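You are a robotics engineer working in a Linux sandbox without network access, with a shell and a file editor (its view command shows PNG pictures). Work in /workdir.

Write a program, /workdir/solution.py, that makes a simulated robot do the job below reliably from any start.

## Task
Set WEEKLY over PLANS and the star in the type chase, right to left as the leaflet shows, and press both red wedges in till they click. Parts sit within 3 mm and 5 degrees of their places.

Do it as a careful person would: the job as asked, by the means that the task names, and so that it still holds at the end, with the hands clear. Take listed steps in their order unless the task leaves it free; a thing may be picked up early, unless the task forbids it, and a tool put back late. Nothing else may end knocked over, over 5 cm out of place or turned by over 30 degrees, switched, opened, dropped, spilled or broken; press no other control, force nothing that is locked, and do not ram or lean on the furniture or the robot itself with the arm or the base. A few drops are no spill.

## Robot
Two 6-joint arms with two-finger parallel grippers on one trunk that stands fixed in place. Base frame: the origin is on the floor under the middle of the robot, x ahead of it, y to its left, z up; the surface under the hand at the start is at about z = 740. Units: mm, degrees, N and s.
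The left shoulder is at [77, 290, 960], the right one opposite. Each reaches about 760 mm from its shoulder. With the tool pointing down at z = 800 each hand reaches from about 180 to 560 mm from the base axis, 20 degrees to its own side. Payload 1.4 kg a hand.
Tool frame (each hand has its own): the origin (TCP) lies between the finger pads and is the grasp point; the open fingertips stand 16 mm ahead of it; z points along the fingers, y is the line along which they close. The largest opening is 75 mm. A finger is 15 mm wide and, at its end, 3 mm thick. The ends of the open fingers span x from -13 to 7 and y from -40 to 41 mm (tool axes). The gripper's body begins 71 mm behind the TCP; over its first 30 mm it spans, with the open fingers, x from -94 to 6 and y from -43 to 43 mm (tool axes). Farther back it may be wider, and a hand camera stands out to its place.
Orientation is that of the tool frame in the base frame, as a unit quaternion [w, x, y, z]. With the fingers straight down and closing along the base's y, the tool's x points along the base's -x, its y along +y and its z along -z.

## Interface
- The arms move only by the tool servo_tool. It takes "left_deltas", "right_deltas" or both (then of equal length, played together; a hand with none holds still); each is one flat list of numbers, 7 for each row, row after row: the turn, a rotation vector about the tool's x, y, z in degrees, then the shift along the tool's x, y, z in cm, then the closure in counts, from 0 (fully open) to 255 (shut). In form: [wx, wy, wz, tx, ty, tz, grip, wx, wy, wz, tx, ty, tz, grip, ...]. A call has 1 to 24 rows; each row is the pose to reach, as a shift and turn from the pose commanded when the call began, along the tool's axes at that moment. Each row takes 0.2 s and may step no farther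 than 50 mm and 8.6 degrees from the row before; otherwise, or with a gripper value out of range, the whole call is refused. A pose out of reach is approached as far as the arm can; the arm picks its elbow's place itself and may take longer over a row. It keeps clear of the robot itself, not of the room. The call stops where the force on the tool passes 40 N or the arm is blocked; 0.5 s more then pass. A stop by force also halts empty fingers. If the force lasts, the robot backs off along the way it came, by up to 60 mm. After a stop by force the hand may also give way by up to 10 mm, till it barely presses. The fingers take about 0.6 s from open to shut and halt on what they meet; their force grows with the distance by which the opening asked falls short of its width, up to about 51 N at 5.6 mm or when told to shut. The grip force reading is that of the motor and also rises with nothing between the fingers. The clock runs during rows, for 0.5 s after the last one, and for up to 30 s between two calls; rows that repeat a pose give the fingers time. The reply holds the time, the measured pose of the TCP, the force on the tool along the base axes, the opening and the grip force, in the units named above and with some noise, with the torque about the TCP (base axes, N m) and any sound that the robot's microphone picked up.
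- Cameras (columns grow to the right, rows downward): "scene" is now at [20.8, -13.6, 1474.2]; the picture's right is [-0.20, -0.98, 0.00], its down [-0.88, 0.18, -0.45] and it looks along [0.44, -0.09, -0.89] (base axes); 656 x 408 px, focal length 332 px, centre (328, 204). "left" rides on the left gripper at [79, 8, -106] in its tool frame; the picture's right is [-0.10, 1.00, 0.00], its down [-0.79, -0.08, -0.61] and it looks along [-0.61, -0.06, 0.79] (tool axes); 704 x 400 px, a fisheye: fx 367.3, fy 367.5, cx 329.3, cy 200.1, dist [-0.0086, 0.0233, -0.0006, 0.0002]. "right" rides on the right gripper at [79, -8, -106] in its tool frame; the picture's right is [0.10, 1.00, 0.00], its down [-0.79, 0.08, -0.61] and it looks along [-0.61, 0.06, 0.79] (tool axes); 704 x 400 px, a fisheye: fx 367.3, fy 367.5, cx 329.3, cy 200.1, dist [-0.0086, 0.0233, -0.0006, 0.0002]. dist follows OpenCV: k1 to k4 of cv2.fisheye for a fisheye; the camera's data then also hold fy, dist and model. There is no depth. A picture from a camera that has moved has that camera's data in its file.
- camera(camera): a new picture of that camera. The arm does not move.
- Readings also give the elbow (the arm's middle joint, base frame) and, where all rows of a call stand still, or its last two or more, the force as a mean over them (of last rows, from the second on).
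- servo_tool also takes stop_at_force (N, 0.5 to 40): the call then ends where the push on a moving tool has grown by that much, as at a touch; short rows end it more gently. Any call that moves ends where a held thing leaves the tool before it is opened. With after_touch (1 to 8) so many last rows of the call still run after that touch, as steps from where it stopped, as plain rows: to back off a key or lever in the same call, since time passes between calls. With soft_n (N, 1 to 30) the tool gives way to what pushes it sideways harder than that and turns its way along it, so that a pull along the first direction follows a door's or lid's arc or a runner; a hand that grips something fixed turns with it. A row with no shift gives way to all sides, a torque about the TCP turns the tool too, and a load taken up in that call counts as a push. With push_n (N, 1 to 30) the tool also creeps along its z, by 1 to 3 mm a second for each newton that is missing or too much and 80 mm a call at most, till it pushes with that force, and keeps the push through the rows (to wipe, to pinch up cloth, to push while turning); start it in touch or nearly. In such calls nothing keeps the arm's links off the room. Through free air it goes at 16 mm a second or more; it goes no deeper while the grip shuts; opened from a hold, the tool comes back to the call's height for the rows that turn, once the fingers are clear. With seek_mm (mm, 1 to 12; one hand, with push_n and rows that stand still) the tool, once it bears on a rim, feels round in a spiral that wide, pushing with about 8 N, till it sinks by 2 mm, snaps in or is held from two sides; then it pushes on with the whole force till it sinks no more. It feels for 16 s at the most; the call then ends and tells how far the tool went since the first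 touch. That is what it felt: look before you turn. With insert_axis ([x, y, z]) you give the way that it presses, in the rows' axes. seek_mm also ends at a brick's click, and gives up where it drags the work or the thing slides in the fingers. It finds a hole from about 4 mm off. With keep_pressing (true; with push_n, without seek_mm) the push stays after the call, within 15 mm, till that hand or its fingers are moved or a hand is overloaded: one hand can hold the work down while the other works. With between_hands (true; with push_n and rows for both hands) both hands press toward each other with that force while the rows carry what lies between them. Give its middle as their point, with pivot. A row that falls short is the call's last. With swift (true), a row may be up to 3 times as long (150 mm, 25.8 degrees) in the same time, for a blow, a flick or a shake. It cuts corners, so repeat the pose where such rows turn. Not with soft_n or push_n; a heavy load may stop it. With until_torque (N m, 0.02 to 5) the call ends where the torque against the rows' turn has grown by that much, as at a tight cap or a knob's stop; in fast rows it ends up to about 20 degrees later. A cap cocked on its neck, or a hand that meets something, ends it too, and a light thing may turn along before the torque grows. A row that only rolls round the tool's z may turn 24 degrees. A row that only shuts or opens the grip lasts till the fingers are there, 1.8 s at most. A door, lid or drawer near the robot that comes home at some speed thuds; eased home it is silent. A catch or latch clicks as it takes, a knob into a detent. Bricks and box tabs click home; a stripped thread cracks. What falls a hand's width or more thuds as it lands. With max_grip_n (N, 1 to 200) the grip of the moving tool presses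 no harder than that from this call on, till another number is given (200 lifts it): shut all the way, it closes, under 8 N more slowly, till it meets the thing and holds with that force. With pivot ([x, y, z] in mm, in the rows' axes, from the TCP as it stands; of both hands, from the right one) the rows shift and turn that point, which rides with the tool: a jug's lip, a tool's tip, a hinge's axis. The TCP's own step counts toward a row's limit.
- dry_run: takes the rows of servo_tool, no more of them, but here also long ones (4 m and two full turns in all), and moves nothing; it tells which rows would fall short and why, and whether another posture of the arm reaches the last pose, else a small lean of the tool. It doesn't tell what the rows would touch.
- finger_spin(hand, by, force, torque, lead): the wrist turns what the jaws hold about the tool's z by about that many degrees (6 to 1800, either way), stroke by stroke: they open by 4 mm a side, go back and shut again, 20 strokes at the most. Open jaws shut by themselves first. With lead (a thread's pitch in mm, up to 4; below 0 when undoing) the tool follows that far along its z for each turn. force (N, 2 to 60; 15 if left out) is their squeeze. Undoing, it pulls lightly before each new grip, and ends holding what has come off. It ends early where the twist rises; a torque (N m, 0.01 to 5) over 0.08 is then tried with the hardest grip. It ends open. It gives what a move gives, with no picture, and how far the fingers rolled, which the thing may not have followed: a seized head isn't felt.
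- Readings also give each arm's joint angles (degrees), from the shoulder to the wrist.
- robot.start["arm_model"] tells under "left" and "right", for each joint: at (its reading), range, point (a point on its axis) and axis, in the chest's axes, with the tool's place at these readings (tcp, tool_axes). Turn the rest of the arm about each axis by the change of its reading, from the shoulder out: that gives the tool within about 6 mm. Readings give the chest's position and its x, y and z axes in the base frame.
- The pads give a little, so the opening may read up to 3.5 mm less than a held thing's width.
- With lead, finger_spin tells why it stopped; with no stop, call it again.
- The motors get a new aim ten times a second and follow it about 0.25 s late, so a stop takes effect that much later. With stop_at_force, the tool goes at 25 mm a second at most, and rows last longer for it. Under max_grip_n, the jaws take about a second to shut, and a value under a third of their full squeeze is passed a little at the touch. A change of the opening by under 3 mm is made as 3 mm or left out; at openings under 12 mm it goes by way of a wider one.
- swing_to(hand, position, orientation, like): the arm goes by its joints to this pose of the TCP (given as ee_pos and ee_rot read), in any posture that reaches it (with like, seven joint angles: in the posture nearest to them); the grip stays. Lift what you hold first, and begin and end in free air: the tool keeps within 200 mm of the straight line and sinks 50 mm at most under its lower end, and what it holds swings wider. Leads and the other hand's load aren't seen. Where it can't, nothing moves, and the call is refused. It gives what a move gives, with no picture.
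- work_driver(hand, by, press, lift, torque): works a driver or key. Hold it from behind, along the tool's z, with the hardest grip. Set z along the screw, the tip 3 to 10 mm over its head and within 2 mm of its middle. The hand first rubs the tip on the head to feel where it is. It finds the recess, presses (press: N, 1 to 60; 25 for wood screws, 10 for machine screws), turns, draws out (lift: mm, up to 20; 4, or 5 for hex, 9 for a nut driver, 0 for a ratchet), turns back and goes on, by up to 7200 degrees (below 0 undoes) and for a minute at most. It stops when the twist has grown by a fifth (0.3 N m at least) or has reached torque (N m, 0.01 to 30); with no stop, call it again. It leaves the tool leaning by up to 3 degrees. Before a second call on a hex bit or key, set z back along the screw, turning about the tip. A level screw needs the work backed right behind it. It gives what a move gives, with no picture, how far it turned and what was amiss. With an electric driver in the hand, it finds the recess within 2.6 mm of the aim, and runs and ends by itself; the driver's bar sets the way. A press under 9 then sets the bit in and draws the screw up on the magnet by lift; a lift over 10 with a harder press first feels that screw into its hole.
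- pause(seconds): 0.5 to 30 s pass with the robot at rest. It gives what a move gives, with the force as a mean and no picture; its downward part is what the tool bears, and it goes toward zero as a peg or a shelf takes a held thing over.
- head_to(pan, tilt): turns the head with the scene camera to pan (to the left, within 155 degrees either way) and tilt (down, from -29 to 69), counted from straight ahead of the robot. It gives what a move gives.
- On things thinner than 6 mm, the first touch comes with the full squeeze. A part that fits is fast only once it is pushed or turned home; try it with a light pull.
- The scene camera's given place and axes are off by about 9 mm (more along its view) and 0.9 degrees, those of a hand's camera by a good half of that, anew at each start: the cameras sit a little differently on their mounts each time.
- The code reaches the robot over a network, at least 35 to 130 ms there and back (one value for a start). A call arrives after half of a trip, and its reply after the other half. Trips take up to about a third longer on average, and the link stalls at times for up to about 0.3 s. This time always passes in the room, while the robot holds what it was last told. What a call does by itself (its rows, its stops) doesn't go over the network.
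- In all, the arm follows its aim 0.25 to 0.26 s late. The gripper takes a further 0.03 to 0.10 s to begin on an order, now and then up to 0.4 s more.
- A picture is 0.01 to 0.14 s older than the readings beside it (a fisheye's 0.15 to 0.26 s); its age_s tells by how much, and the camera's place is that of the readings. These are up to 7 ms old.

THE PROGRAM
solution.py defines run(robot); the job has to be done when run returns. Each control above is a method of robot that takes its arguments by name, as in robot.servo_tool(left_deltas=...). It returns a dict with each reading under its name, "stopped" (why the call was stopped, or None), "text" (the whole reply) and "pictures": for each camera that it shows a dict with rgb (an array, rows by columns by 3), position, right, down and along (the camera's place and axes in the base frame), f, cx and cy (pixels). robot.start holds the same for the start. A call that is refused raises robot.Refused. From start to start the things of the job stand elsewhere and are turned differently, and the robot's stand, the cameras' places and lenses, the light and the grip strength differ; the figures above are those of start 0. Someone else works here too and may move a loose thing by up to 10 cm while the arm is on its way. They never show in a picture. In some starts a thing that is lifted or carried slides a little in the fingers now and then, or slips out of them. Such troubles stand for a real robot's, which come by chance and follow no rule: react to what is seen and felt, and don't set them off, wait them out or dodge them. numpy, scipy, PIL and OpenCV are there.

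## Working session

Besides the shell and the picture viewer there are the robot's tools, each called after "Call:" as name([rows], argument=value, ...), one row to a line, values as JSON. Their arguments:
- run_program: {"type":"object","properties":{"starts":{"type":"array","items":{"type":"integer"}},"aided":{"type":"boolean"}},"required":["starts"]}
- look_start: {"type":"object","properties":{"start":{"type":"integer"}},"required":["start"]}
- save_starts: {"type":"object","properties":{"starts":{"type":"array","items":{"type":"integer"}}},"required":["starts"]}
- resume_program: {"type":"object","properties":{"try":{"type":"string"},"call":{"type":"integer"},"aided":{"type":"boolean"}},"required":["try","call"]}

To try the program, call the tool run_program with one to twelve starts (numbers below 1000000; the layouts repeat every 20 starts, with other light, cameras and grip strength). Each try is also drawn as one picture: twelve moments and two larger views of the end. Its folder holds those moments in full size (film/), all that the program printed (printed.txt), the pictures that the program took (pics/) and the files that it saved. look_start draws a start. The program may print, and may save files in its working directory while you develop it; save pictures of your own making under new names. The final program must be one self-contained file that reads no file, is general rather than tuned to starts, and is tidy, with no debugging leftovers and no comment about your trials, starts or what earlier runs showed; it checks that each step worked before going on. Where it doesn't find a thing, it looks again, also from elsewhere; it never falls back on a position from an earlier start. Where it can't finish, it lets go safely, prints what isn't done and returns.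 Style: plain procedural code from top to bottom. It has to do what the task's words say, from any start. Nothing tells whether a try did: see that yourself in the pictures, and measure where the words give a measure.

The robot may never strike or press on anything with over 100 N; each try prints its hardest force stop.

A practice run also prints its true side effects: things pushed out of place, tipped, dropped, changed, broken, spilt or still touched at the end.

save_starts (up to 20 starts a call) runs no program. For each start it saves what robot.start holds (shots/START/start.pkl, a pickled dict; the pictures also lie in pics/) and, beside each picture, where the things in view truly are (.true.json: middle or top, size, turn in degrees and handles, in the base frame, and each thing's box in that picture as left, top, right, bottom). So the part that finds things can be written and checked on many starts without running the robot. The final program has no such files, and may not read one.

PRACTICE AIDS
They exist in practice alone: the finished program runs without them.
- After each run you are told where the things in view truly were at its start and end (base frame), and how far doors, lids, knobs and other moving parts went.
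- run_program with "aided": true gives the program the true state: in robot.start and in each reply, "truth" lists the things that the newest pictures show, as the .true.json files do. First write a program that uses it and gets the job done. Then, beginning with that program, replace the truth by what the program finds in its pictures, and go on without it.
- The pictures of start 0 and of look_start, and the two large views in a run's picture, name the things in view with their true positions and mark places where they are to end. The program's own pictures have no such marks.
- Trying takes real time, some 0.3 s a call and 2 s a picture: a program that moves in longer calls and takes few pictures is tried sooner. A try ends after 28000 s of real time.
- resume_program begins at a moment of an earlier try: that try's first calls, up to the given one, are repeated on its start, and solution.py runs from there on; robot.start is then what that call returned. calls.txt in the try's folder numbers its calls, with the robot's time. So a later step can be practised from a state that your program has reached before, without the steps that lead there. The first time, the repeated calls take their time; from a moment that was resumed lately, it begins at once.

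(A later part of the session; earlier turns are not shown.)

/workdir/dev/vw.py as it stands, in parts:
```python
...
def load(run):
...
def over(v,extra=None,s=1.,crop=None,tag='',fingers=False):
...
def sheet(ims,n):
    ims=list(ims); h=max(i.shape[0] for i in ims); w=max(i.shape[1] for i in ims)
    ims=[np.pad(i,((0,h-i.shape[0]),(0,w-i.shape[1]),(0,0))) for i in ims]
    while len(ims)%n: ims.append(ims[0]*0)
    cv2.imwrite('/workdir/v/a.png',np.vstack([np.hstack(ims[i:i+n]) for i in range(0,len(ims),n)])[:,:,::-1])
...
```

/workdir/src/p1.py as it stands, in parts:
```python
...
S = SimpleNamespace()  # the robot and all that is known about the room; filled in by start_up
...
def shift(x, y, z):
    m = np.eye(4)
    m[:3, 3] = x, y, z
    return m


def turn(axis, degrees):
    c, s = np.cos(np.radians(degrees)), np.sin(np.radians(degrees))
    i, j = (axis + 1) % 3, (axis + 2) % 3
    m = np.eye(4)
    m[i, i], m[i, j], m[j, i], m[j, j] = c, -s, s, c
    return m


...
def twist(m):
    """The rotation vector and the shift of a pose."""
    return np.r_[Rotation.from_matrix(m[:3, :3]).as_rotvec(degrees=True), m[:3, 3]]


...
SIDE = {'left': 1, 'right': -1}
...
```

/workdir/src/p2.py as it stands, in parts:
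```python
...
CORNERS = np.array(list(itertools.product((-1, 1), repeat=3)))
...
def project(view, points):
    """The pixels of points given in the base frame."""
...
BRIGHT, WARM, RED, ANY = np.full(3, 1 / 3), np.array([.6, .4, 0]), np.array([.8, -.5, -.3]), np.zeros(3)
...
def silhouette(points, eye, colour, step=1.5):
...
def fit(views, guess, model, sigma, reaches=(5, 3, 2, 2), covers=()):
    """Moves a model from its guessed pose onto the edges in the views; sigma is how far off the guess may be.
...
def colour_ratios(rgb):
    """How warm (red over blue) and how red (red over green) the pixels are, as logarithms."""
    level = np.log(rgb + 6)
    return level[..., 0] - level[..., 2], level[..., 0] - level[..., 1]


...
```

Call:
run_program(starts=[7,10,18,12], aided=true)

```text
start 7: the program ran to its end; ended at 397 s after 215 calls; force stops 0; side effects: none; picture: runs/009_start7/film.png
truly, at the start (base frame, mm): type chase middle [375.0, -50.0, 750.0], turned 170.0 degrees; letter w type block middle [440.0, 277.0, 758.0], turned 87.0 degrees; letter e type block middle [497.0, -468.0, 758.0], turned -29.0 degrees; letter e type block middle [413.0, 321.0, 758.0], turned 40.0 degrees; letter k type block middle [348.0, -369.0, 758.0], turned 5.0 degrees; letter l type block middle [500.0, -280.0, 758.0], turned -68.0 degrees; letter y type block middle [426.0, 163.0, 758.0], turned -13.0 degrees; letter p type block middle [424.0, 55.0, 752.0], turned 88.0 degrees; letter l type block middle [557.0, -380.0, 758.0], turned -50.0 degrees; letter a type block middle [468.0, -387.0, 758.0], turned -2.0 degrees; letter n type block middle [555.0, 282.0, 758.0], turned 96.0 degrees; letter s type block middle [562.0, -196.0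, 749.0], turned 85.0 degrees; star type block middle [503.0, 258.0, 758.0], turned -33.0 degrees; locking wedge middle [392.0, 218.0, 756.0], turned -76.0 degrees; locking wedge middle [386.0, 128.0, 756.0], turned 40.0 degrees; letter r type block middle [363.0, -437.0, 758.0], turned -84.0 degrees
truly, at the end (base frame, mm): type chase middle [375.0, -50.0, 750.0], turned 170.0 degrees; letter w type block middle [440.0, 277.0, 758.0], turned 87.0 degrees; letter e type block middle [497.0, -468.0, 758.0], turned -29.0 degrees; letter e type block middle [413.0, 321.0, 758.0], turned 40.0 degrees; letter k type block middle [348.0, -369.0, 758.0], turned 5.0 degrees; letter l type block middle [500.0, -280.0, 758.0], turned -68.0 degrees; letter y type block middle [426.0, 163.0, 758.0], turned -13.0 degrees; letter p type block middle [424.0, 55.0, 752.0], turned 88.0 degrees; letter l type block middle [557.0, -380.0, 758.0], turned -50.0 degrees; letter a type block middle [468.0, -387.0, 758.0], turned -2.0 degrees; letter s type block middle [562.0, -196.0, 749.0], turned 85.0 degrees; star type block middle [503.0, 258.0, 758.0], turned -33.0 degrees; locking wedge middle [392.0, 218.0, 756.0], turned -76.0 degrees; locking wedge middle [386.0, 128.0, 756.0], turned 40.0 degrees; first type tray middle [449.0, 223.0, 745.0], turned -86.0 degrees; letter t type block middle [366.0, 290.0, 758.0], turned -90.0 degrees

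start 10: the program ran to its end; ended at 328 s after 167 calls; force stops 0; side effects: none; picture: runs/009_start10/film.png
truly, at the start (base frame, mm): type chase middle [380.0, -7.0, 750.0], turned 39.0 degrees; letter w type block middle [325.0, 207.0, 758.0], turned -130.0 degrees; letter e type block middle [447.0, -384.0, 758.0], turned 92.0 degrees; letter e type block middle [425.0, 170.0, 758.0], turned -74.0 degrees; letter k type block middle [311.0, -314.0, 758.0], turned 63.0 degrees; letter l type block middle [396.0, -379.0, 758.0], turned -20.0 degrees; letter y type block middle [204.0, 317.0, 758.0], turned 157.0 degrees; letter p type block middle [409.0, 216.0, 758.0], turned 57.0 degrees; letter l type block middle [292.0, -425.0, 758.0], turned 29.0 degrees; letter a type block middle [401.0, -432.0, 758.0], turned -35.0 degrees; letter n type block middle [418.0, 261.0, 758.0], turned -84.0 degrees; letter s type block middle [295.0, -222.0, 758.0], turned -9.0 degrees; star type block middle [338.0, 343.0, 758.0], turned -21.0 degrees; locking wedge middle [296.0, 359.0, 755.0], turned -52.0 degrees; locking wedge middle [221.0, 197.0, 756.0], turned 14.0 degrees; letter r type block middle [246.0, -400.0, 758.0], turned -96.0 degrees
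truly, at the end (base frame, mm): type chase middle [380.0, -7.0, 750.0], turned 39.0 degrees; letter w type block middle [325.0, 207.0, 758.0], turned -130.0 degrees; letter e type block middle [447.0, -384.0, 758.0], turned 92.0 degrees; letter e type block middle [425.0, 170.0, 758.0], turned -74.0 degrees; letter k type block middle [311.0, -314.0, 758.0], turned 63.0 degrees; letter l type block middle [396.0, -379.0, 758.0], turned -20.0 degrees; letter y type block middle [204.0, 317.0, 758.0], turned 157.0 degrees; letter p type block middle [409.0, 216.0, 758.0], turned 57.0 degrees; letter l type block middle [292.0, -425.0, 758.0], turned 29.0 degrees; letter a type block middle [401.0, -432.0, 758.0], turned -35.0 degrees; letter n type block middle [418.0, 261.0, 758.0], turned -84.0 degrees; letter s type block middle [295.0, -222.0, 758.0], turned -9.0 degrees; locking wedge middle [296.0, 359.0, 755.0], turned -52.0 degrees; locking wedge middle [221.0, 197.0, 756.0], turned 14.0 degrees; first type tray middle [321.0, 262.0, 745.0], turned -94.0 degrees; letter t type block middle [249.0, 339.0, 758.0], turned -98.0 degrees

start 18: the program ran to its end; ended at 325 s after 183 calls; force stops 0; side effects: none; picture: runs/009_start18/film.png
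truly, at the start (base frame, mm): type chase middle [487.0, -88.0, 750.0], turned 145.0 degrees; letter w type block middle [386.0, 285.0, 758.0], turned 11.0 degrees; letter e type block middle [451.0, -437.0, 758.0], turned 68.0 degrees; letter e type block middle [592.0, 54.0, 750.0], turned 148.0 degrees; letter k type block middle [473.0, -375.0, 758.0], turned 0.0 degrees; letter l type block middle [596.0, -481.0, 752.0], turned 122.0 degrees; letter y type block middle [303.0, 165.0, 758.0], turned 108.0 degrees; letter p type block middle [493.0, 110.0, 758.0], turned -111.0 degrees; letter l type block middle [504.0, -455.0, 758.0], turned -133.0 degrees; letter a type block middle [543.0, -301.0, 758.0], turned -52.0 degrees; letter n type block middle [411.0, 147.0, 758.0], turned -109.0 degrees; letter s type block middle [412.0, -332.0, 758.0], turned -96.0 degrees; star type block middle [339.0, 116.0, 758.0], turned 164.0 degrees; locking wedge middle [408.0, 204.0, 756.0], turned -159.0 degrees; locking wedge middle [379.0, 48.0, 750.0], turned -151.0 degrees; letter m type block middle [452.0, -283.0, 758.0], turned -96.0 degrees
truly, at the end (base frame, mm): type chase middle [487.0, -88.0, 750.0], turned 145.0 degrees; letter w type block middle [386.0, 285.0, 758.0], turned 11.0 degrees; letter e type block middle [451.0, -437.0, 758.0], turned 68.0 degrees; letter e type block middle [592.0, 54.0, 750.0], turned 148.0 degrees; letter k type block middle [473.0, -375.0, 758.0], turned 0.0 degrees; letter l type block middle [596.0, -481.0, 752.0], turned 122.0 degrees; letter y type block middle [303.0, 165.0, 758.0], turned 108.0 degrees; letter p type block middle [493.0, 110.0, 758.0], turned -111.0 degrees; letter l type block middle [504.0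, -455.0, 758.0], turned -133.0 degrees; letter a type block middle [543.0, -301.0, 758.0], turned -52.0 degrees; letter n type block middle [411.0, 147.0, 758.0], turned -109.0 degrees; letter s type block middle [412.0, -332.0, 758.0], turned -96.0 degrees; star type block middle [339.0, 116.0, 758.0], turned 164.0 degrees; locking wedge middle [408.0, 204.0, 756.0], turned -159.0 degrees; locking wedge middle [323.0, 20.0, 750.0], turned -154.0 degrees; first type tray middle [422.0, 200.0, 745.0], turned -87.0 degrees

start 12: the program ran to its end; ended at 364 s after 191 calls; force stops 0; side effects: none; picture: runs/009_start12/film.png
truly, at the start (base frame, mm): type chase middle [402.0, -83.0, 750.0], turned -173.0 degrees; letter w type block middle [429.0, 266.0, 758.0], turned 58.0 degrees; letter e type block middle [498.0, -373.0, 758.0], turned 32.0 degrees; letter e type block middle [509.0, 250.0, 758.0], turned -1.0 degrees; letter k type block middle [481.0, -308.0, 758.0], turned -118.0 degrees; letter l type block middle [329.0, -236.0, 758.0], turned 58.0 degrees; letter y type block middle [375.0, 139.0, 758.0], turned -147.0 degrees; letter p type block middle [364.0, 184.0, 758.0], turned 7.0 degrees; letter l type block middle [274.0, -281.0, 758.0], turned 153.0 degrees; letter a type block middle [401.0, -391.0, 758.0], turned -155.0 degrees; letter n type block middle [266.0, 239.0, 758.0], turned -2.0 degrees; letter s type block middle [280.0, -216.0, 758.0], turned -65.0 degrees; star type block middle [426.0, 191.0, 758.0], turned 145.0 degrees; locking wedge middle [269.0, 303.0, 756.0], turned -129.0 degrees; locking wedge middle [298.0, 150.0, 756.0], turned -116.0 degrees; first type tray middle [384.0, 234.0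, 745.0], turned -95.0 degrees
truly, at the end (base frame, mm): type chase middle [402.0, -83.0, 750.0], turned -173.0 degrees; letter w type block middle [429.0, 266.0, 758.0], turned 58.0 degrees; letter e type block middle [498.0, -373.0, 758.0], turned 32.0 degrees; letter k type block middle [481.0, -308.0, 758.0], turned -118.0 degrees; letter l type block middle [329.0, -236.0, 758.0], turned 58.0 degrees; letter y type block middle [375.0, 139.0, 758.0], turned -147.0 degrees; letter p type block middle [364.0, 184.0, 758.0], turned 7.0 degrees; letter l type block middle [274.0, -281.0, 758.0], turned 153.0 degrees; letter a type block middle [401.0, -391.0, 758.0], turned -155.0 degrees; letter n type block middle [266.0, 239.0, 758.0], turned -2.0 degrees; letter s type block middle [280.0, -216.0, 758.0], turned -65.0 degrees; star type block middle [426.0, 191.0, 758.0], turned 145.0 degrees; locking wedge middle [269.0, 303.0, 756.0], turned -129.0 degrees; locking wedge middle [298.0, 150.0, 756.0], turned -116.0 degrees; first type tray middle [384.0, 234.0, 745.0], turned -95.0 degrees; letter t type block middle [313.0, 312.0, 758.0], turned -99.0 degrees
```

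```bash
cd /workdir; for s in 7 10 18 12; do grep -e cal -e '!!' runs/009_start$s/notes.txt | cut -c1-200 | sed 's/  */ /g' | head -5; grep -c sweep runs/009_start$s/notes.txt; done; cd dev; export OMP_NUM_THREADS=1 OPENBLAS_NUM_THREADS=1; python3 -c "
from vw import *
ims=[]
for s in (7,18,10):
    V=load('009_start%d'%s)
    for i in range(18,len(V)):
        v=V[i]; e=getattr(v,'extra','')
        if e[0]=='close' and (e[1]!='wedge' or s==10):
            x,y=project(v,np.array(e[2])).astype(int); x=max(x,55); y=max(y,55); ims.append(over(v,[],2.5,(x-55,y-55,x+55,y+55),'%d:%d'%(s,i)))
sheet(ims,6)"
```

```text
 50.0 #25 p9 cal left 8 0.80 [ 0.2 1.1 -0.4 0.1 -3.1 1. 0. -0.6 0. -1.4 8.9 1. ] [ 0.3 0.1 0.1 -6.3 3.5 -1.1] [ 0. 0. 169.7 370.8 -51. 760. ]
 94.8 #45 p17 cal right 8 1.01 [ 0.2 0.8 0.2 -0.4 -0.1 -0.1 -0.1 -0.9 0. -0.4 -0.5 0.9] [ 0.1 -0.1 0.1 -2.5 3.9 2.5] [ 0. 0. 169. 375.8 -49.9 760. ]
69
 48.6 #25 p9 cal left 8 1.51 [ 0.1 0.9 0.4 4.5 0.9 -3.5 0. -0.5 -0. 20.4 -6. 0.5] [-0.5 0.3 -0.4 1.8 -5.7 -5.8] [ 0. 0. 39.9 379.1 -8.1 760. ]
 92.3 #45 p17 cal right 8 0.96 [ 0.2 0.9 0.7 -1.7 -1.7 -0.8 -0.1 -1.1 0. -3.3 3.4 2.4] [ 0.5 -0.1 -0.2 2.1 -1. 1.9] [ 0. 0. 39.2 381.3 -6.7 760. ]
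48
 36.9 #23 p9 cal left 4 0.83 [ 0.2 0.8 -0.3 3.1 -0.5 0.9 0. -0.8 0. 11.2 1.2 -6.4] [-0.3 0.9 0.7 -4.6 -0.5 -3.8] [ 0. 0. 144.7 489.4 -89.9 760. ]
 82.8 #45 p17 cal right 8 1.01 [ 0.2 1.2 0.4 1.4 -0.1 -0.3 -0.3 -1. 0. 7.8 -0.6 1. ] [-0.5 0. 0.2 -3.8 -4.1 2.7] [ 0. 0. 144.7 485.9 -87.4 760. ]
50
 52.5 #25 p9 cal left 8 1.05 [ 0.1 0.9 -0.5 -1. -0.6 4.5 0.1 -0.6 0. -6.8 4.3 -0. ] [-0.6 0.1 -0.1 6.1 2.8 -4.3] [ -0. -0. -173. 401.8 -83.2 760. ]
 98.5 #46 p17 cal right 8 1.27 [ 0.2 1. 0.4 0.5 -1.1 5. 0.1 -0.7 0. 4.3 6.2 2.2] [ 0.1 -0.1 -0.1 -1.8 -1.3 -2.3] [ -0. -0. -173.4 403.4 -82.7 760. ]
60
```

View /workdir/v/a.png

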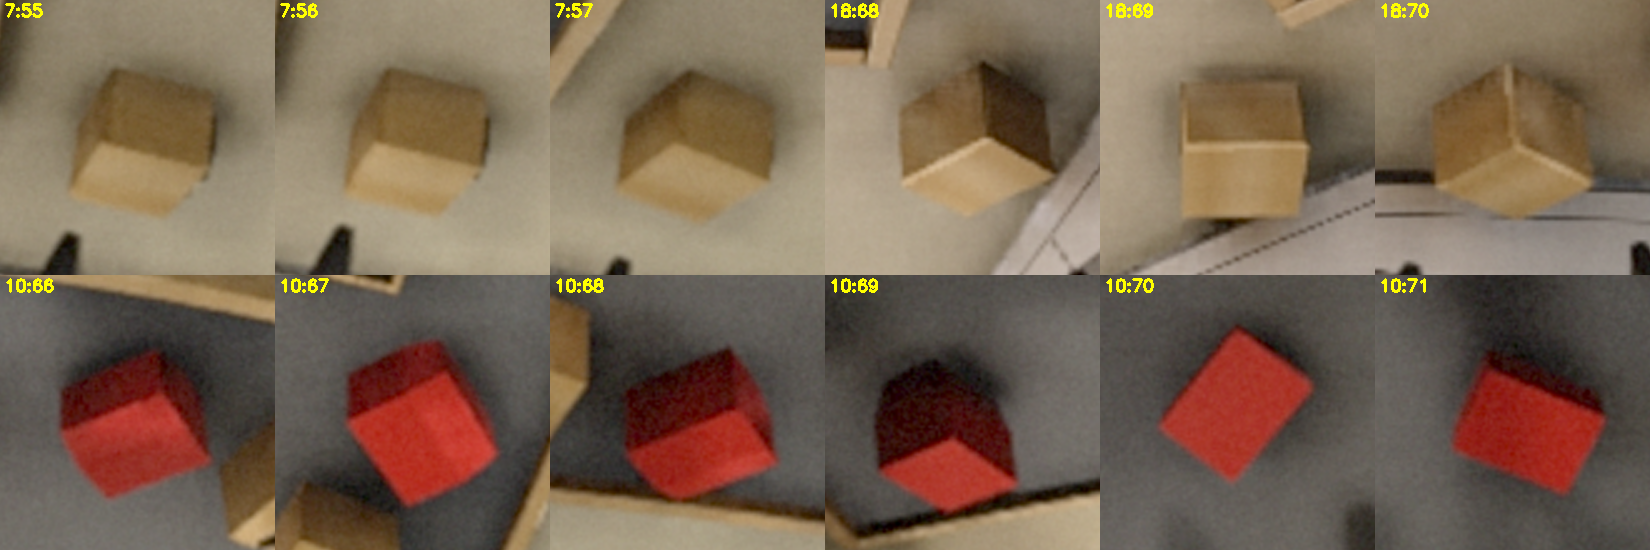

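```bash
cd /workdir/dev; export OMP_NUM_THREADS=1 OPENBLAS_NUM_THREADS=1; cat > t3.py <<'E'
from vw import *
from scipy.optimize import minimize
def shape(p):
    hx,hy,ch,cx,cy=p; c=CORNERS[CORNERS[:,2]>0]
    return np.vstack([c*[hx,hy,10.5],c*[hx,hy,-10.5+ch],c*[hx-cx,hy-cy,-10.5]])
G=[]
for s in (7,10,18,12):
    V=load('009_start%d'%s); TR,C=pickle.load(open(f'../runs/009_start{s}/truth.pkl','rb')); by={}
    for i in range(18,len(V)):
        v=V[i]; e=getattr(v,'extra','')
        if e[0]=='close' and e[1]=='wedge': by.setdefault(tuple(e[2]),[]).append(v)
    for c,vs in by.items():
        t=[t for t in TR if tuple(t['centre'])==c][0]; best=None; mod=lambda v,e:silhouette(shape((9,12,10,2,1.5)),e,RED,1.)
        Ps=[shift(*c)@turn(2,t['yaw']+k*90)@turn(1,90) for k in range(4)] if t['tilt'] else [shift(*c)@turn(2,t['yaw'])]
        for P in Ps:
            for x,y in itertools.product((-3,0,3),repeat=2):
                f=fit(vs,shift(x,y,0)@P,mod,(1,1,5,5,5,3),(7,5,3,2))
                if best is None or f.points>best.points: best=f
        if best.share>.4: G.append([vs,best.pose])
def score(p):
    mod=lambda v,e:silhouette(shape(p),e,RED,1.); return -sum(fit(vs,P,mod,(.5,.5,2,2,2,2),(2,2)).share for vs,P in G)/len(G)
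r=minimize(score,(9,12,10,2,1.5),method='Nelder-Mead',options=dict(maxfev=130,initial_simplex=np.array((9,12,10,2,1.5))+np.vstack([np.zeros(5),np.diag([.4,.4,-2,.7,.7])]))); print(len(G),r.x,r.fun)
# colours
for s in (7,10,18,12):
    V=load('009_start%d'%s); ims=[]
    for h in SIDE: print(s,h,S.arms[h].table,np.array(colour_ratios(S.arms[h].table)))
ims=[]
for s,i in ((7,18),(7,19),(10,19),(18,45),(12,18),(12,52)):
    V=load('009_start%d'%s); v=V[i]; w,r=colour_ratios(cv2.GaussianBlur(v.rgb,(0,0),1.2)); tw,tr=colour_ratios(S.arms[v.hand].table)
    ims+=[over(v,[],.8,(0,0,704,260)),cv2.resize(cv2.applyColorMap(np.clip((w-tw)*160+128,0,255).astype(np.uint8),cv2.COLORMAP_JET)[:260,:,::-1],None,fx=.8,fy=.8),cv2.resize(cv2.applyColorMap(np.clip((r-tr)*160+64,0,255).astype(np.uint8),cv2.COLORMAP_JET)[:260,:,::-1],None,fx=.8,fy=.8)]
sheet(ims,3)
E
python3 t3.py
```

```text
Traceback (most recent call last):
  File "/workdir/dev/t3.py", line 22, in <module>
    r=minimize(score,(9,12,10,2,1.5),method='Nelder-Mead',options=dict(maxfev=130,initial_simplex=np.array((9,12,10,2,1.5))+np.vstack([np.zeros(5),np.diag([.4,.4,-2,.7,.7])]))); print(len(G),r.x,r.fun)
  File "/workdir/dev/t3.py", line 21, in score
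    mod=lambda v,e:silhouette(shape(p),e,RED,1.); return -sum(fit(vs,P,mod,(.5,.5,2,2,2,2),(2,2)).share for vs,P in G)/len(G)
                                                         ~~~~~~~~~~~~~~~~~~~~~~~~~~~~~~~~~~~~~~~~~~~~~~~~~~~~~~~~~~~~~^~~~~~~
ZeroDivisionError: division by zero
```

View /workdir/v/a.png

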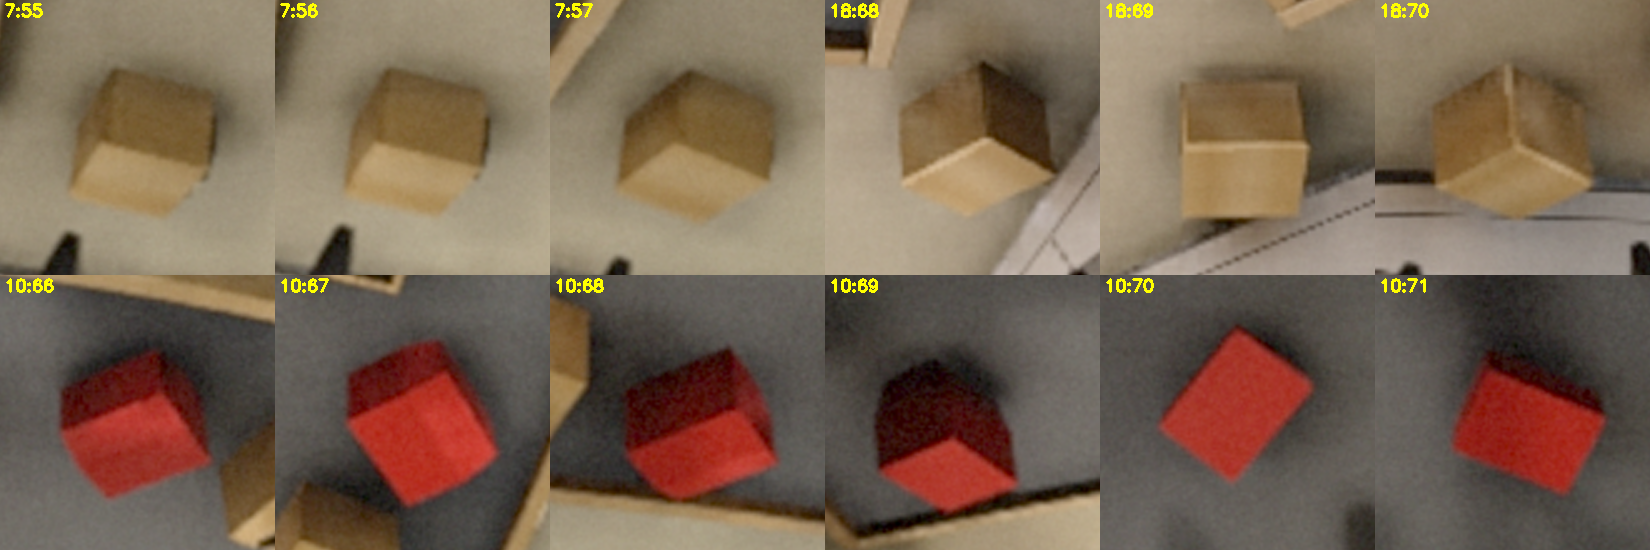

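```bash
cd /workdir/dev; export OMP_NUM_THREADS=1 OPENBLAS_NUM_THREADS=1; python3 - <<'E'
s=open('t3.py').read()
s=s.replace("        if best.share>.4: G.append([vs,best.pose])","""        fs=[fit([v],best.pose,mod,(.5,.5,2,2,2,1.5),(4,3,2,2)) for v in vs]; print(s,c,round(best.share,2),[round(f.share,2) for f in fs],np.array([twist(inv(best.pose)@f.pose)[3:] for f in fs]).round(1).tolist())
        G+=[[[v],f.pose] for v,f in zip(vs,fs) if f.share>.35]""")
open('t3.py','w').write(s)
E
python3 t3.py | sed 's/np.float64//g'
```

```text
7 (392.0, 218.0, 756.0) 0.33 [(0.36), (0.37), (0.52)] [[-1.3, 1.9, 1.3], [0.1, 0.7, -0.1], [0.8, -0.6, 0.7]]
7 (386.0, 128.0, 756.0) 0.34 [(0.36), (0.43), (0.53)] [[1.6, 0.2, 1.4], [0.3, -1.2, -0.5], [-0.2, 0.0, -0.0]]
10 (296.0, 359.0, 755.0) 0.32 [(0.4), (0.46), (0.36)] [[0.6, -0.2, 1.7], [-1.4, 0.0, -0.5], [-0.3, -0.4, 0.4]]
10 (221.0, 197.0, 756.0) 0.31 [(0.29), (0.65), (0.39)] [[-1.3, 0.5, 0.3], [0.1, -0.0, -4.1], [0.5, 0.2, -1.1]]
18 (408.0, 204.0, 756.0) 0.32 [(0.34), (0.47), (0.5)] [[0.2, -0.0, -0.1], [-0.2, 0.1, -0.0], [1.3, -0.3, -0.5]]
18 (379.0, 48.0, 750.0) 0.07 [(0.09), (0.09), (0.14)] [[0.2, 1.0, 0.4], [-2.0, -0.3, 0.7], [0.2, -0.0, -0.1]]
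12 (269.0, 303.0, 756.0) 0.28 [(0.31), (0.47), (0.4)] [[-0.9, 1.0, -0.0], [0.5, -0.3, 0.7], [-0.1, -0.1, -0.1]]
12 (298.0, 150.0, 756.0) 0.33 [(0.42), (0.37), (0.51)] [[-0.1, 1.3, 0.2], [0.1, 1.3, -1.0], [-0.1, 0.0, -0.1]]
18 [ 8.89 12.06  8.62  3.42  0.76] -0.5195506225657103
7 left [143.81 137.07 107.69] [0.28 0.05]
7 right [112.52  97.63  70.66] [0.44 0.13]
10 left [131.64 111.5   81.41] [0.45 0.16]
10 right [142.32 120.62  87.69] [0.46 0.16]
18 left [114.35  95.71  72.99] [0.42 0.17]
18 right [120.07 106.01  82.  ] [0.36 0.12]
12 left [143.58 131.1   94.35] [0.4  0.09]
12 right [142.13 128.42  91.97] [0.41 0.1 ]
```

View /workdir/v/a.png

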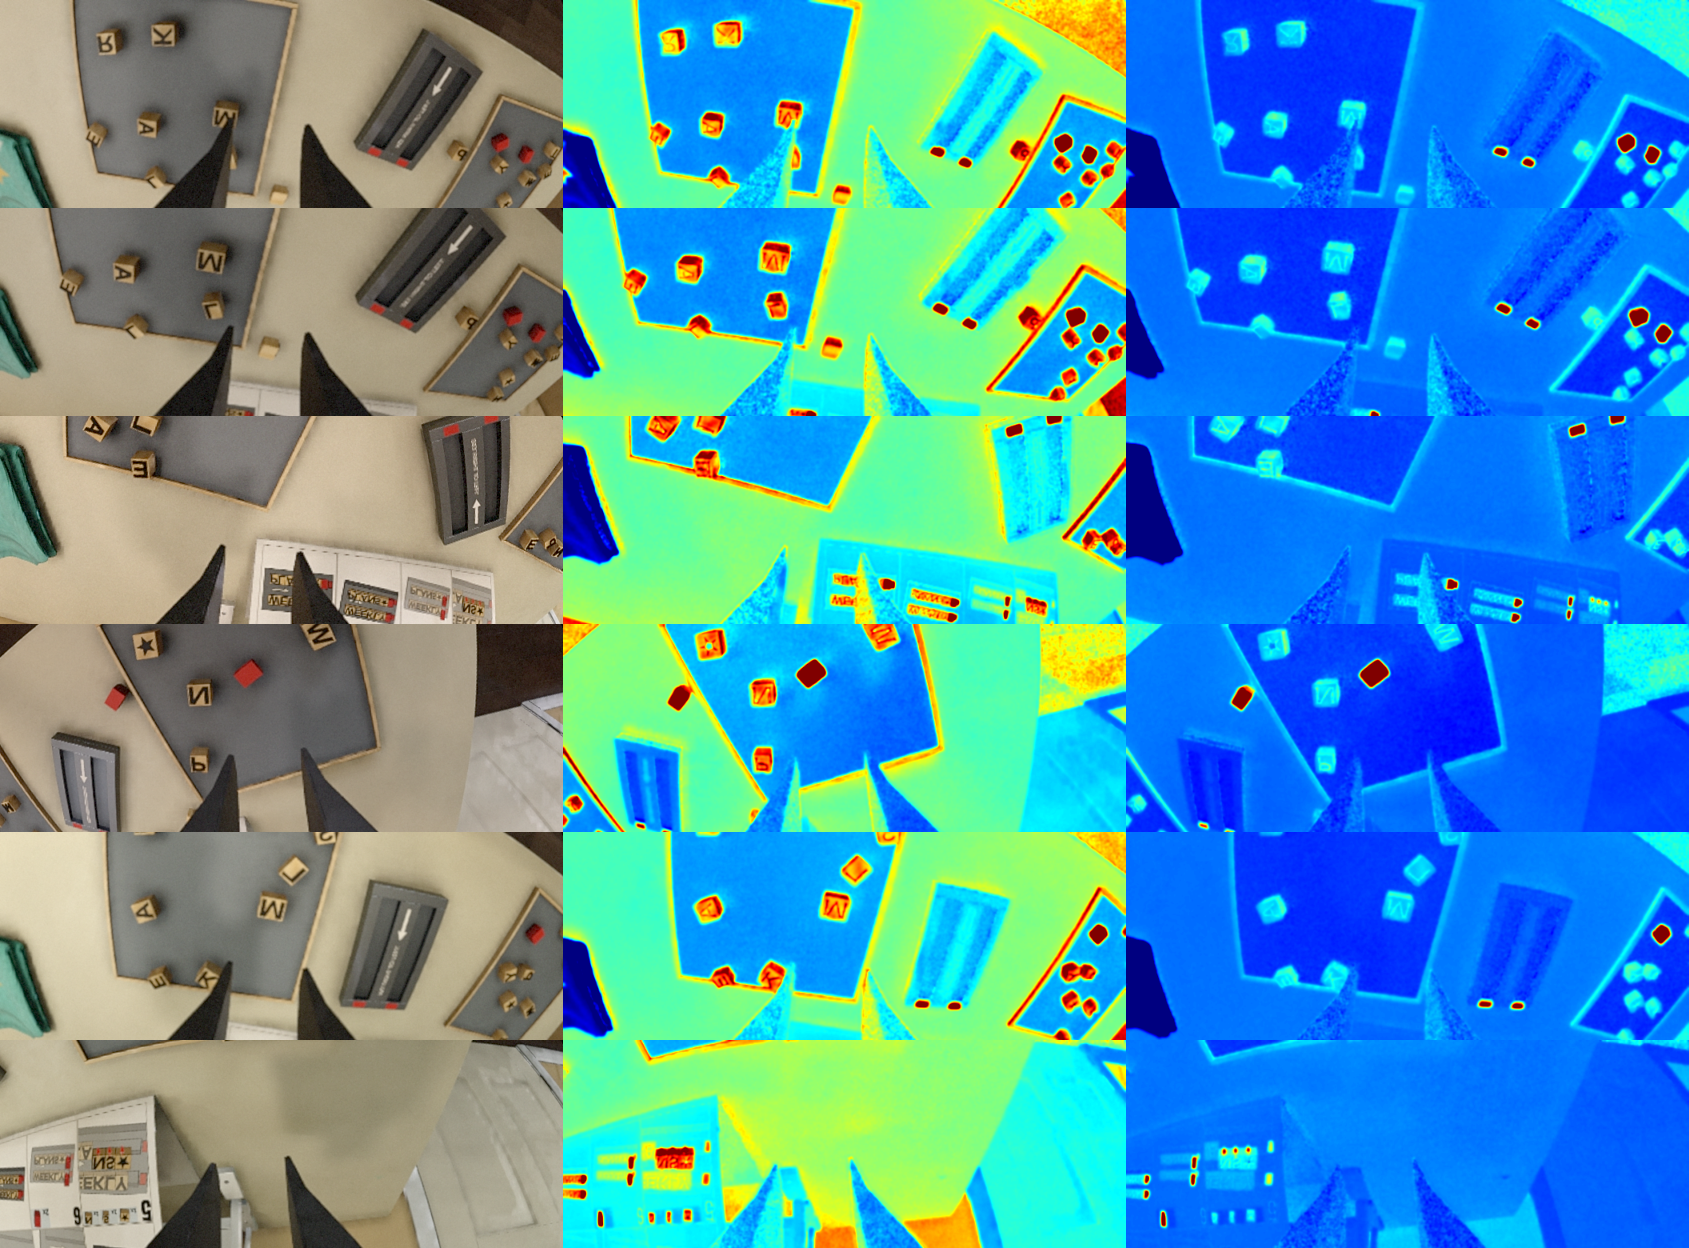

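```bash
cd /workdir; ls; wc -l src/*; cat src/p1.py
```

```text
dev
pics
runs
shots
solution.py
src
start0
v
   24 src/dbg.py
  279 src/p1.py
  306 src/p2.py
  191 src/p3.py
   69 src/x1.py
   30 src/x2.py
  899 total
"""Sets WEEKLY over PLANS and the star in the type chase and locks both lines with the red wedges.

Lengths are in mm and angles in degrees; a pose is a 4 x 4 matrix. The arms' readings are some degrees off, so
each arm is first calibrated against the chase, and every grip and every setting is aimed from a fresh picture.
"""
import itertools
from types import SimpleNamespace

import cv2
import numpy as np
from numpy.linalg import inv, norm
from scipy.optimize import least_squares
from scipy.spatial.transform import Rotation

S = SimpleNamespace()  # the robot and all that is known about the room; filled in by start_up


# ---------------------------------------------------------------- poses

def shift(x, y, z):
    m = np.eye(4)
    m[:3, 3] = x, y, z
    return m


def turn(axis, degrees):
    c, s = np.cos(np.radians(degrees)), np.sin(np.radians(degrees))
    i, j = (axis + 1) % 3, (axis + 2) % 3
    m = np.eye(4)
    m[i, i], m[i, j], m[j, i], m[j, j] = c, -s, s, c
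    return m


def pose(v):
    """The pose given by a rotation vector and a shift."""
    m = shift(*v[3:6])
    m[:3, :3] = cv2.Rodrigues(np.radians(v[:3]).astype(float))[0]
    return m


def twist(m):
    """The rotation vector and the shift of a pose."""
    return np.r_[Rotation.from_matrix(m[:3, :3]).as_rotvec(degrees=True), m[:3, 3]]


def place(m, points):
    return np.asarray(points, float) @ m[:3, :3].T + m[:3, 3]


def raised(m, height):
    return shift(0, 0, height) @ m


def apart(a, b):
    """The level distance between two poses."""
    return norm(a[:2, 3] - b[:2, 3])


def unit(v):
    return v / (norm(v, axis=-1, keepdims=True) + 1e-9)


# ---------------------------------------------------------------- the arms' geometry

SIDE = {'left': 1, 'right': -1}
DOWN = np.diag([-1., 1, -1, 1])
JOINT_LOW = np.array([-100, -50, -62, -170, -60, -113])
JOINT_HIGH = np.array([100, 100, 78, -10, 60, 113])
PLAY = np.array([-.38, -.08, 0, -.1, -.15, -.1])  # a link trails its motor by this share of the motor's own lag
# Balls that cover the hand (tool x, y, z, radius) and the box that covers the robot's own front.
HAND_BALLS = np.array([[0, 0, 0, 44], [79, 0, -106, 5], [-60, 0, -85, 62], [-44, 0, -166, 87],
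                       [0, 40, -70, 37], [0, -40, -70, 37]])
BODY_LOW, BODY_HIGH = np.array([-200, -429, 789]), np.array([142, 429, 934])
HAND_CORNERS = np.array([(0, 0, 16)] + [corner for y in (-1, 1) for corner in (
    (-94, 43 * y, -71), (6, 50 * y, -65), (-94, 43 * y, -200), (104, 22 * y, -88))])


def shoulder(hand):
    return shift(60, 300 * SIDE[hand], 960)


def forward(hand, q):
    """The tool's pose as it is read at the joint angles q."""
    return (shoulder(hand) @ turn(2, q[0]) @ shift(20, 0, 0) @ turn(1, q[1]) @ shift(0, 0, 264) @ turn(1, q[2])
            @ shift(245, 0, 60) @ turn(1, q[3]) @ shift(0, 0, -74) @ turn(0, q[4]) @ turn(2, q[5])
            @ shift(-44, 0, -166.3) @ DOWN)


def inverse(hand, m):
    """The joint angles at which the tool is read at pose m; beyond reach the arm is stretched toward it."""
    wrist = inv(shoulder(hand)) @ m @ DOWN @ shift(44, 0, 166.3)
    swing = np.degrees(np.arctan2(wrist[1, 3], wrist[0, 3]))
    w = turn(2, -swing) @ wrist
    pitch = np.arctan2(w[0, 2], w[2, 2])
    out, up = w[0, 3] - 20 + 74 * np.sin(pitch), w[2, 3] + 74 * np.cos(pitch)
    forearm = np.hypot(245, 60)
    bend = np.arccos(np.clip((out ** 2 + up ** 2 - 264 ** 2 - forearm ** 2) / (2 * 264 * forearm), -1, 1))
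    lift = np.arctan2(out, up) - np.arctan2(forearm * np.sin(bend), 264 + forearm * np.cos(bend))
    elbow = bend - np.arctan2(245, 60)
    return np.r_[swing, np.degrees([lift, elbow, pitch - lift - elbow, np.arcsin(np.clip(-w[1, 2], -1, 1)),
                                    np.arctan2(w[1, 0], w[1, 1])])]


def base_error(hand, error):
    return shoulder(hand) @ pose(error[6:12]) @ inv(shoulder(hand))


def true_tool(hand, q, error):
    """Where the tool truly is, given the joints' offsets and the error of the arm's base."""
    return base_error(hand, error) @ forward(hand, q + error[:6])


def joints_for(hand, m):
    """The readings at which the tool is truly at pose m."""
    arm = S.arms[hand]
    return inverse(hand, arm.base_inverse @ m) - arm.error[:6]


def strain(hand, m, free=0):
    """How awkward a pose of the tool is: 0 is easy, infinite is out of reach or too near the robot or the table.

    The leaflet leans back from x = S.back at the nearest, or from x = free if the table is known to be free so far.
    """
    q = joints_for(hand, m)
    spare = np.minimum(q - JOINT_LOW, JOINT_HIGH - q)
    if spare.min() < 0:
        return np.inf
    corners = place(m, HAND_CORNERS)
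    balls = place(forward(hand, q), HAND_BALLS[:, :3])
    room = (norm(balls - np.clip(balls, BODY_LOW, BODY_HIGH), axis=1) - HAND_BALLS[:, 3]).min()
    if room < 7 or corners[1:, 2].min() < TABLE + 18:
        return np.inf
    too_far = (corners[:, 0] - max(S.back, free) - .35 * (corners[:, 2] - TABLE)).max()
    return ((np.maximum(0, 1 - spare / [10, 10, 25, 8, 10, 8]) ** 2).sum() * 3 + max(0, 1 - room / 25) * 3
            + max(0, TABLE + 45 - corners[1:, 2].min()) / 12 + max(0, too_far) / 3)


# ---------------------------------------------------------------- moving the arms

FRICTION = np.array([.34, 1.4, .8, .72, .72, .72])  # how far a joint trails its command
SAG = np.array([0, -.15, -.2, 0, 0, 0])


def read_pose(reply, hand):
    w, x, y, z = reply[hand + '_ee_rot']
    m = shift(*reply[hand + '_ee_pos'])
    m[:3, :3] = Rotation.from_quat([x, y, z, w]).as_matrix()
    return m


def take_readings(reply):
    for hand, arm in S.arms.items():
        arm.q = inverse(hand, read_pose(reply, hand))
        arm.width = reply[hand + '_width']
    S.reply = reply


def link_angles(hand):
    arm = S.arms[hand]
    return arm.q + PLAY * np.clip(arm.aim - arm.q, -1, 1)


def tool(hand):
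    return true_tool(hand, link_angles(hand), S.arms[hand].error)


def send(hand, aims, **options):
    """Commands the joint angles one after the other, in as many rows and calls as they need."""
    arm = S.arms[hand]
    steps = []
    for a, b in zip([arm.aim] + aims, aims):
        step = twist(inv(forward(hand, a)) @ forward(hand, b))
        count = 1 + int(max(norm(step[:3]) / 8.2, norm(step[3:]) / 47))
        steps += [a + (b - a) * (i + 1) / count for i in range(count)]
    for first in range(0, len(steps), 20):
        origin, rows = inv(forward(hand, arm.aim)), []
        for aim in steps[first:first + 20]:
            v = twist(origin @ forward(hand, aim))
            rows += [*v[:3].tolist(), *(v[3:] / 10).tolist(), arm.grip]
        reply = S.robot.servo_tool(**{hand + '_deltas': rows}, **options)
        take_readings(reply)
        arm.aim, arm.still = aim, len(steps) > 2 and np.allclose(steps[-3], aim)
        if reply['stopped'] or any('out of reach' in key for key in reply):
            arm.aim, arm.lost = arm.q, True
            return False
    return True


def drive(hand, path, hold=2, start=None):
    """Takes the joints along a path; each command leads its joint by what friction holds it back."""
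    arm = S.arms[hand]
    last = link_angles(hand) if start is None else start
    lead, aims = np.clip(arm.aim - SAG - arm.q, -FRICTION, FRICTION) * .5, []
    for q in path:
        moving = abs(q - last) > .04
        lead = np.where(moving, FRICTION * np.sign(q - last), lead)
        last = np.where(moving, q, last)
        aims.append(q - PLAY * np.clip(lead, -1, 1) + lead + SAG)
    return send(hand, aims + aims[-1:] * hold)


def glide(hand, goals, step=10., hold=2, start=None):
    """Moves the tool in straight lines through the goals, by about step mm a row."""
    last, path = tool(hand) if start is None else start, []
    for goal in goals:
        v = twist(inv(last) @ goal)
        count = 1 + int(max(norm(v[:3]) / 4, norm(v[3:]) / step))
        path += [joints_for(hand, last @ pose(v * (i + 1) / count)) for i in range(count)]
        last = goal
    return drive(hand, path, hold, None if start is None else joints_for(hand, start))


def travel(hand, goal):
    """Takes the tool to a pose above the work by its joints, keeping it at its height and off the robot."""
    arm = S.arms[hand]
    here = tool(hand)
    a, b = link_angles(hand), joints_for(hand, goal)
    count = 3 + int(max(abs(b - a).max() / 6, norm(goal[:3, 3] - here[:3, 3]) / 35))
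    path = []
    for t in (1 - np.cos(np.linspace(0, np.pi, count + 1)[1:])) / 2:
        m = true_tool(hand, a + (b - a) * t, arm.error)
        m[2, 3] = here[2, 3] + (goal[2, 3] - here[2, 3]) * t
        for dx, dz in sorted(itertools.product(range(0, 90, 10), range(0, 50, 10)), key=sum):
            if t > .999 or strain(hand, shift(dx, 0, dz) @ m) < np.inf:
                m = shift(dx, 0, dz) @ m
                break
        path.append(joints_for(hand, m))
    drive(hand, path, hold=3)
    if arm.lost or abs(arm.aim - arm.q).max() > 3.2:
        find_command(hand)
        drive(hand, [link_angles(hand) + (b - link_angles(hand)) * t for t in (.3, .7, 1)], hold=3)


def find_command(hand):
    """After a stop the commanded pose is unknown; this sets it to where the tool is."""
    arm = S.arms[hand]
    here = read_pose(S.reply, hand)
    try:
        take_readings(S.robot.swing_to(hand=hand, position=S.reply[hand + '_ee_pos'],
                                       orientation=S.reply[hand + '_ee_rot'], like=S.reply[hand + '_joint angles']))
        arm.aim, arm.lost = inverse(hand, here), False
    except S.robot.Refused:
        pass


def settle(hand, goal, within, tries=5):
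    """Corrects the tool's pose till it is within the given errors: turn, then x, y and z of the tool."""
    arm = S.arms[hand]
    within = np.r_[2., 2., within]
    for _ in range(tries):
        miss = twist(inv(tool(hand)) @ goal)
        if (abs(miss) < within).all():
            return True
        q = link_angles(hand)
        back = inv(tool(hand))
        rates = np.stack([twist(back @ true_tool(hand, q + .1 * e, arm.error)) / .1 for e in np.eye(6)], 1)
        best = None
        for count in range(1, 7):
            for chosen in itertools.combinations(range(6), count):
                a = rates[:, chosen] / within[:, None]
                change = np.linalg.lstsq(a, miss / within, rcond=None)[0]
                cost = norm(a @ change - miss / within) ** 2 + .2 ** 2 * (a ** 2).sum()
                if best is None or cost < best[0]:
                    best = cost, chosen, change
        q[list(best[1])] += best[2]
        drive(hand, [q])
    return (abs(twist(inv(tool(hand)) @ goal)) < within).all()


def grip_count(width):
    return int(round(255 * (1 - width / 75)))


def open_to(hand, width, rows=2):
    arm = S.arms[hand]
    arm.grip = grip_count(width)
    send(hand, [arm.aim] * rows)
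```

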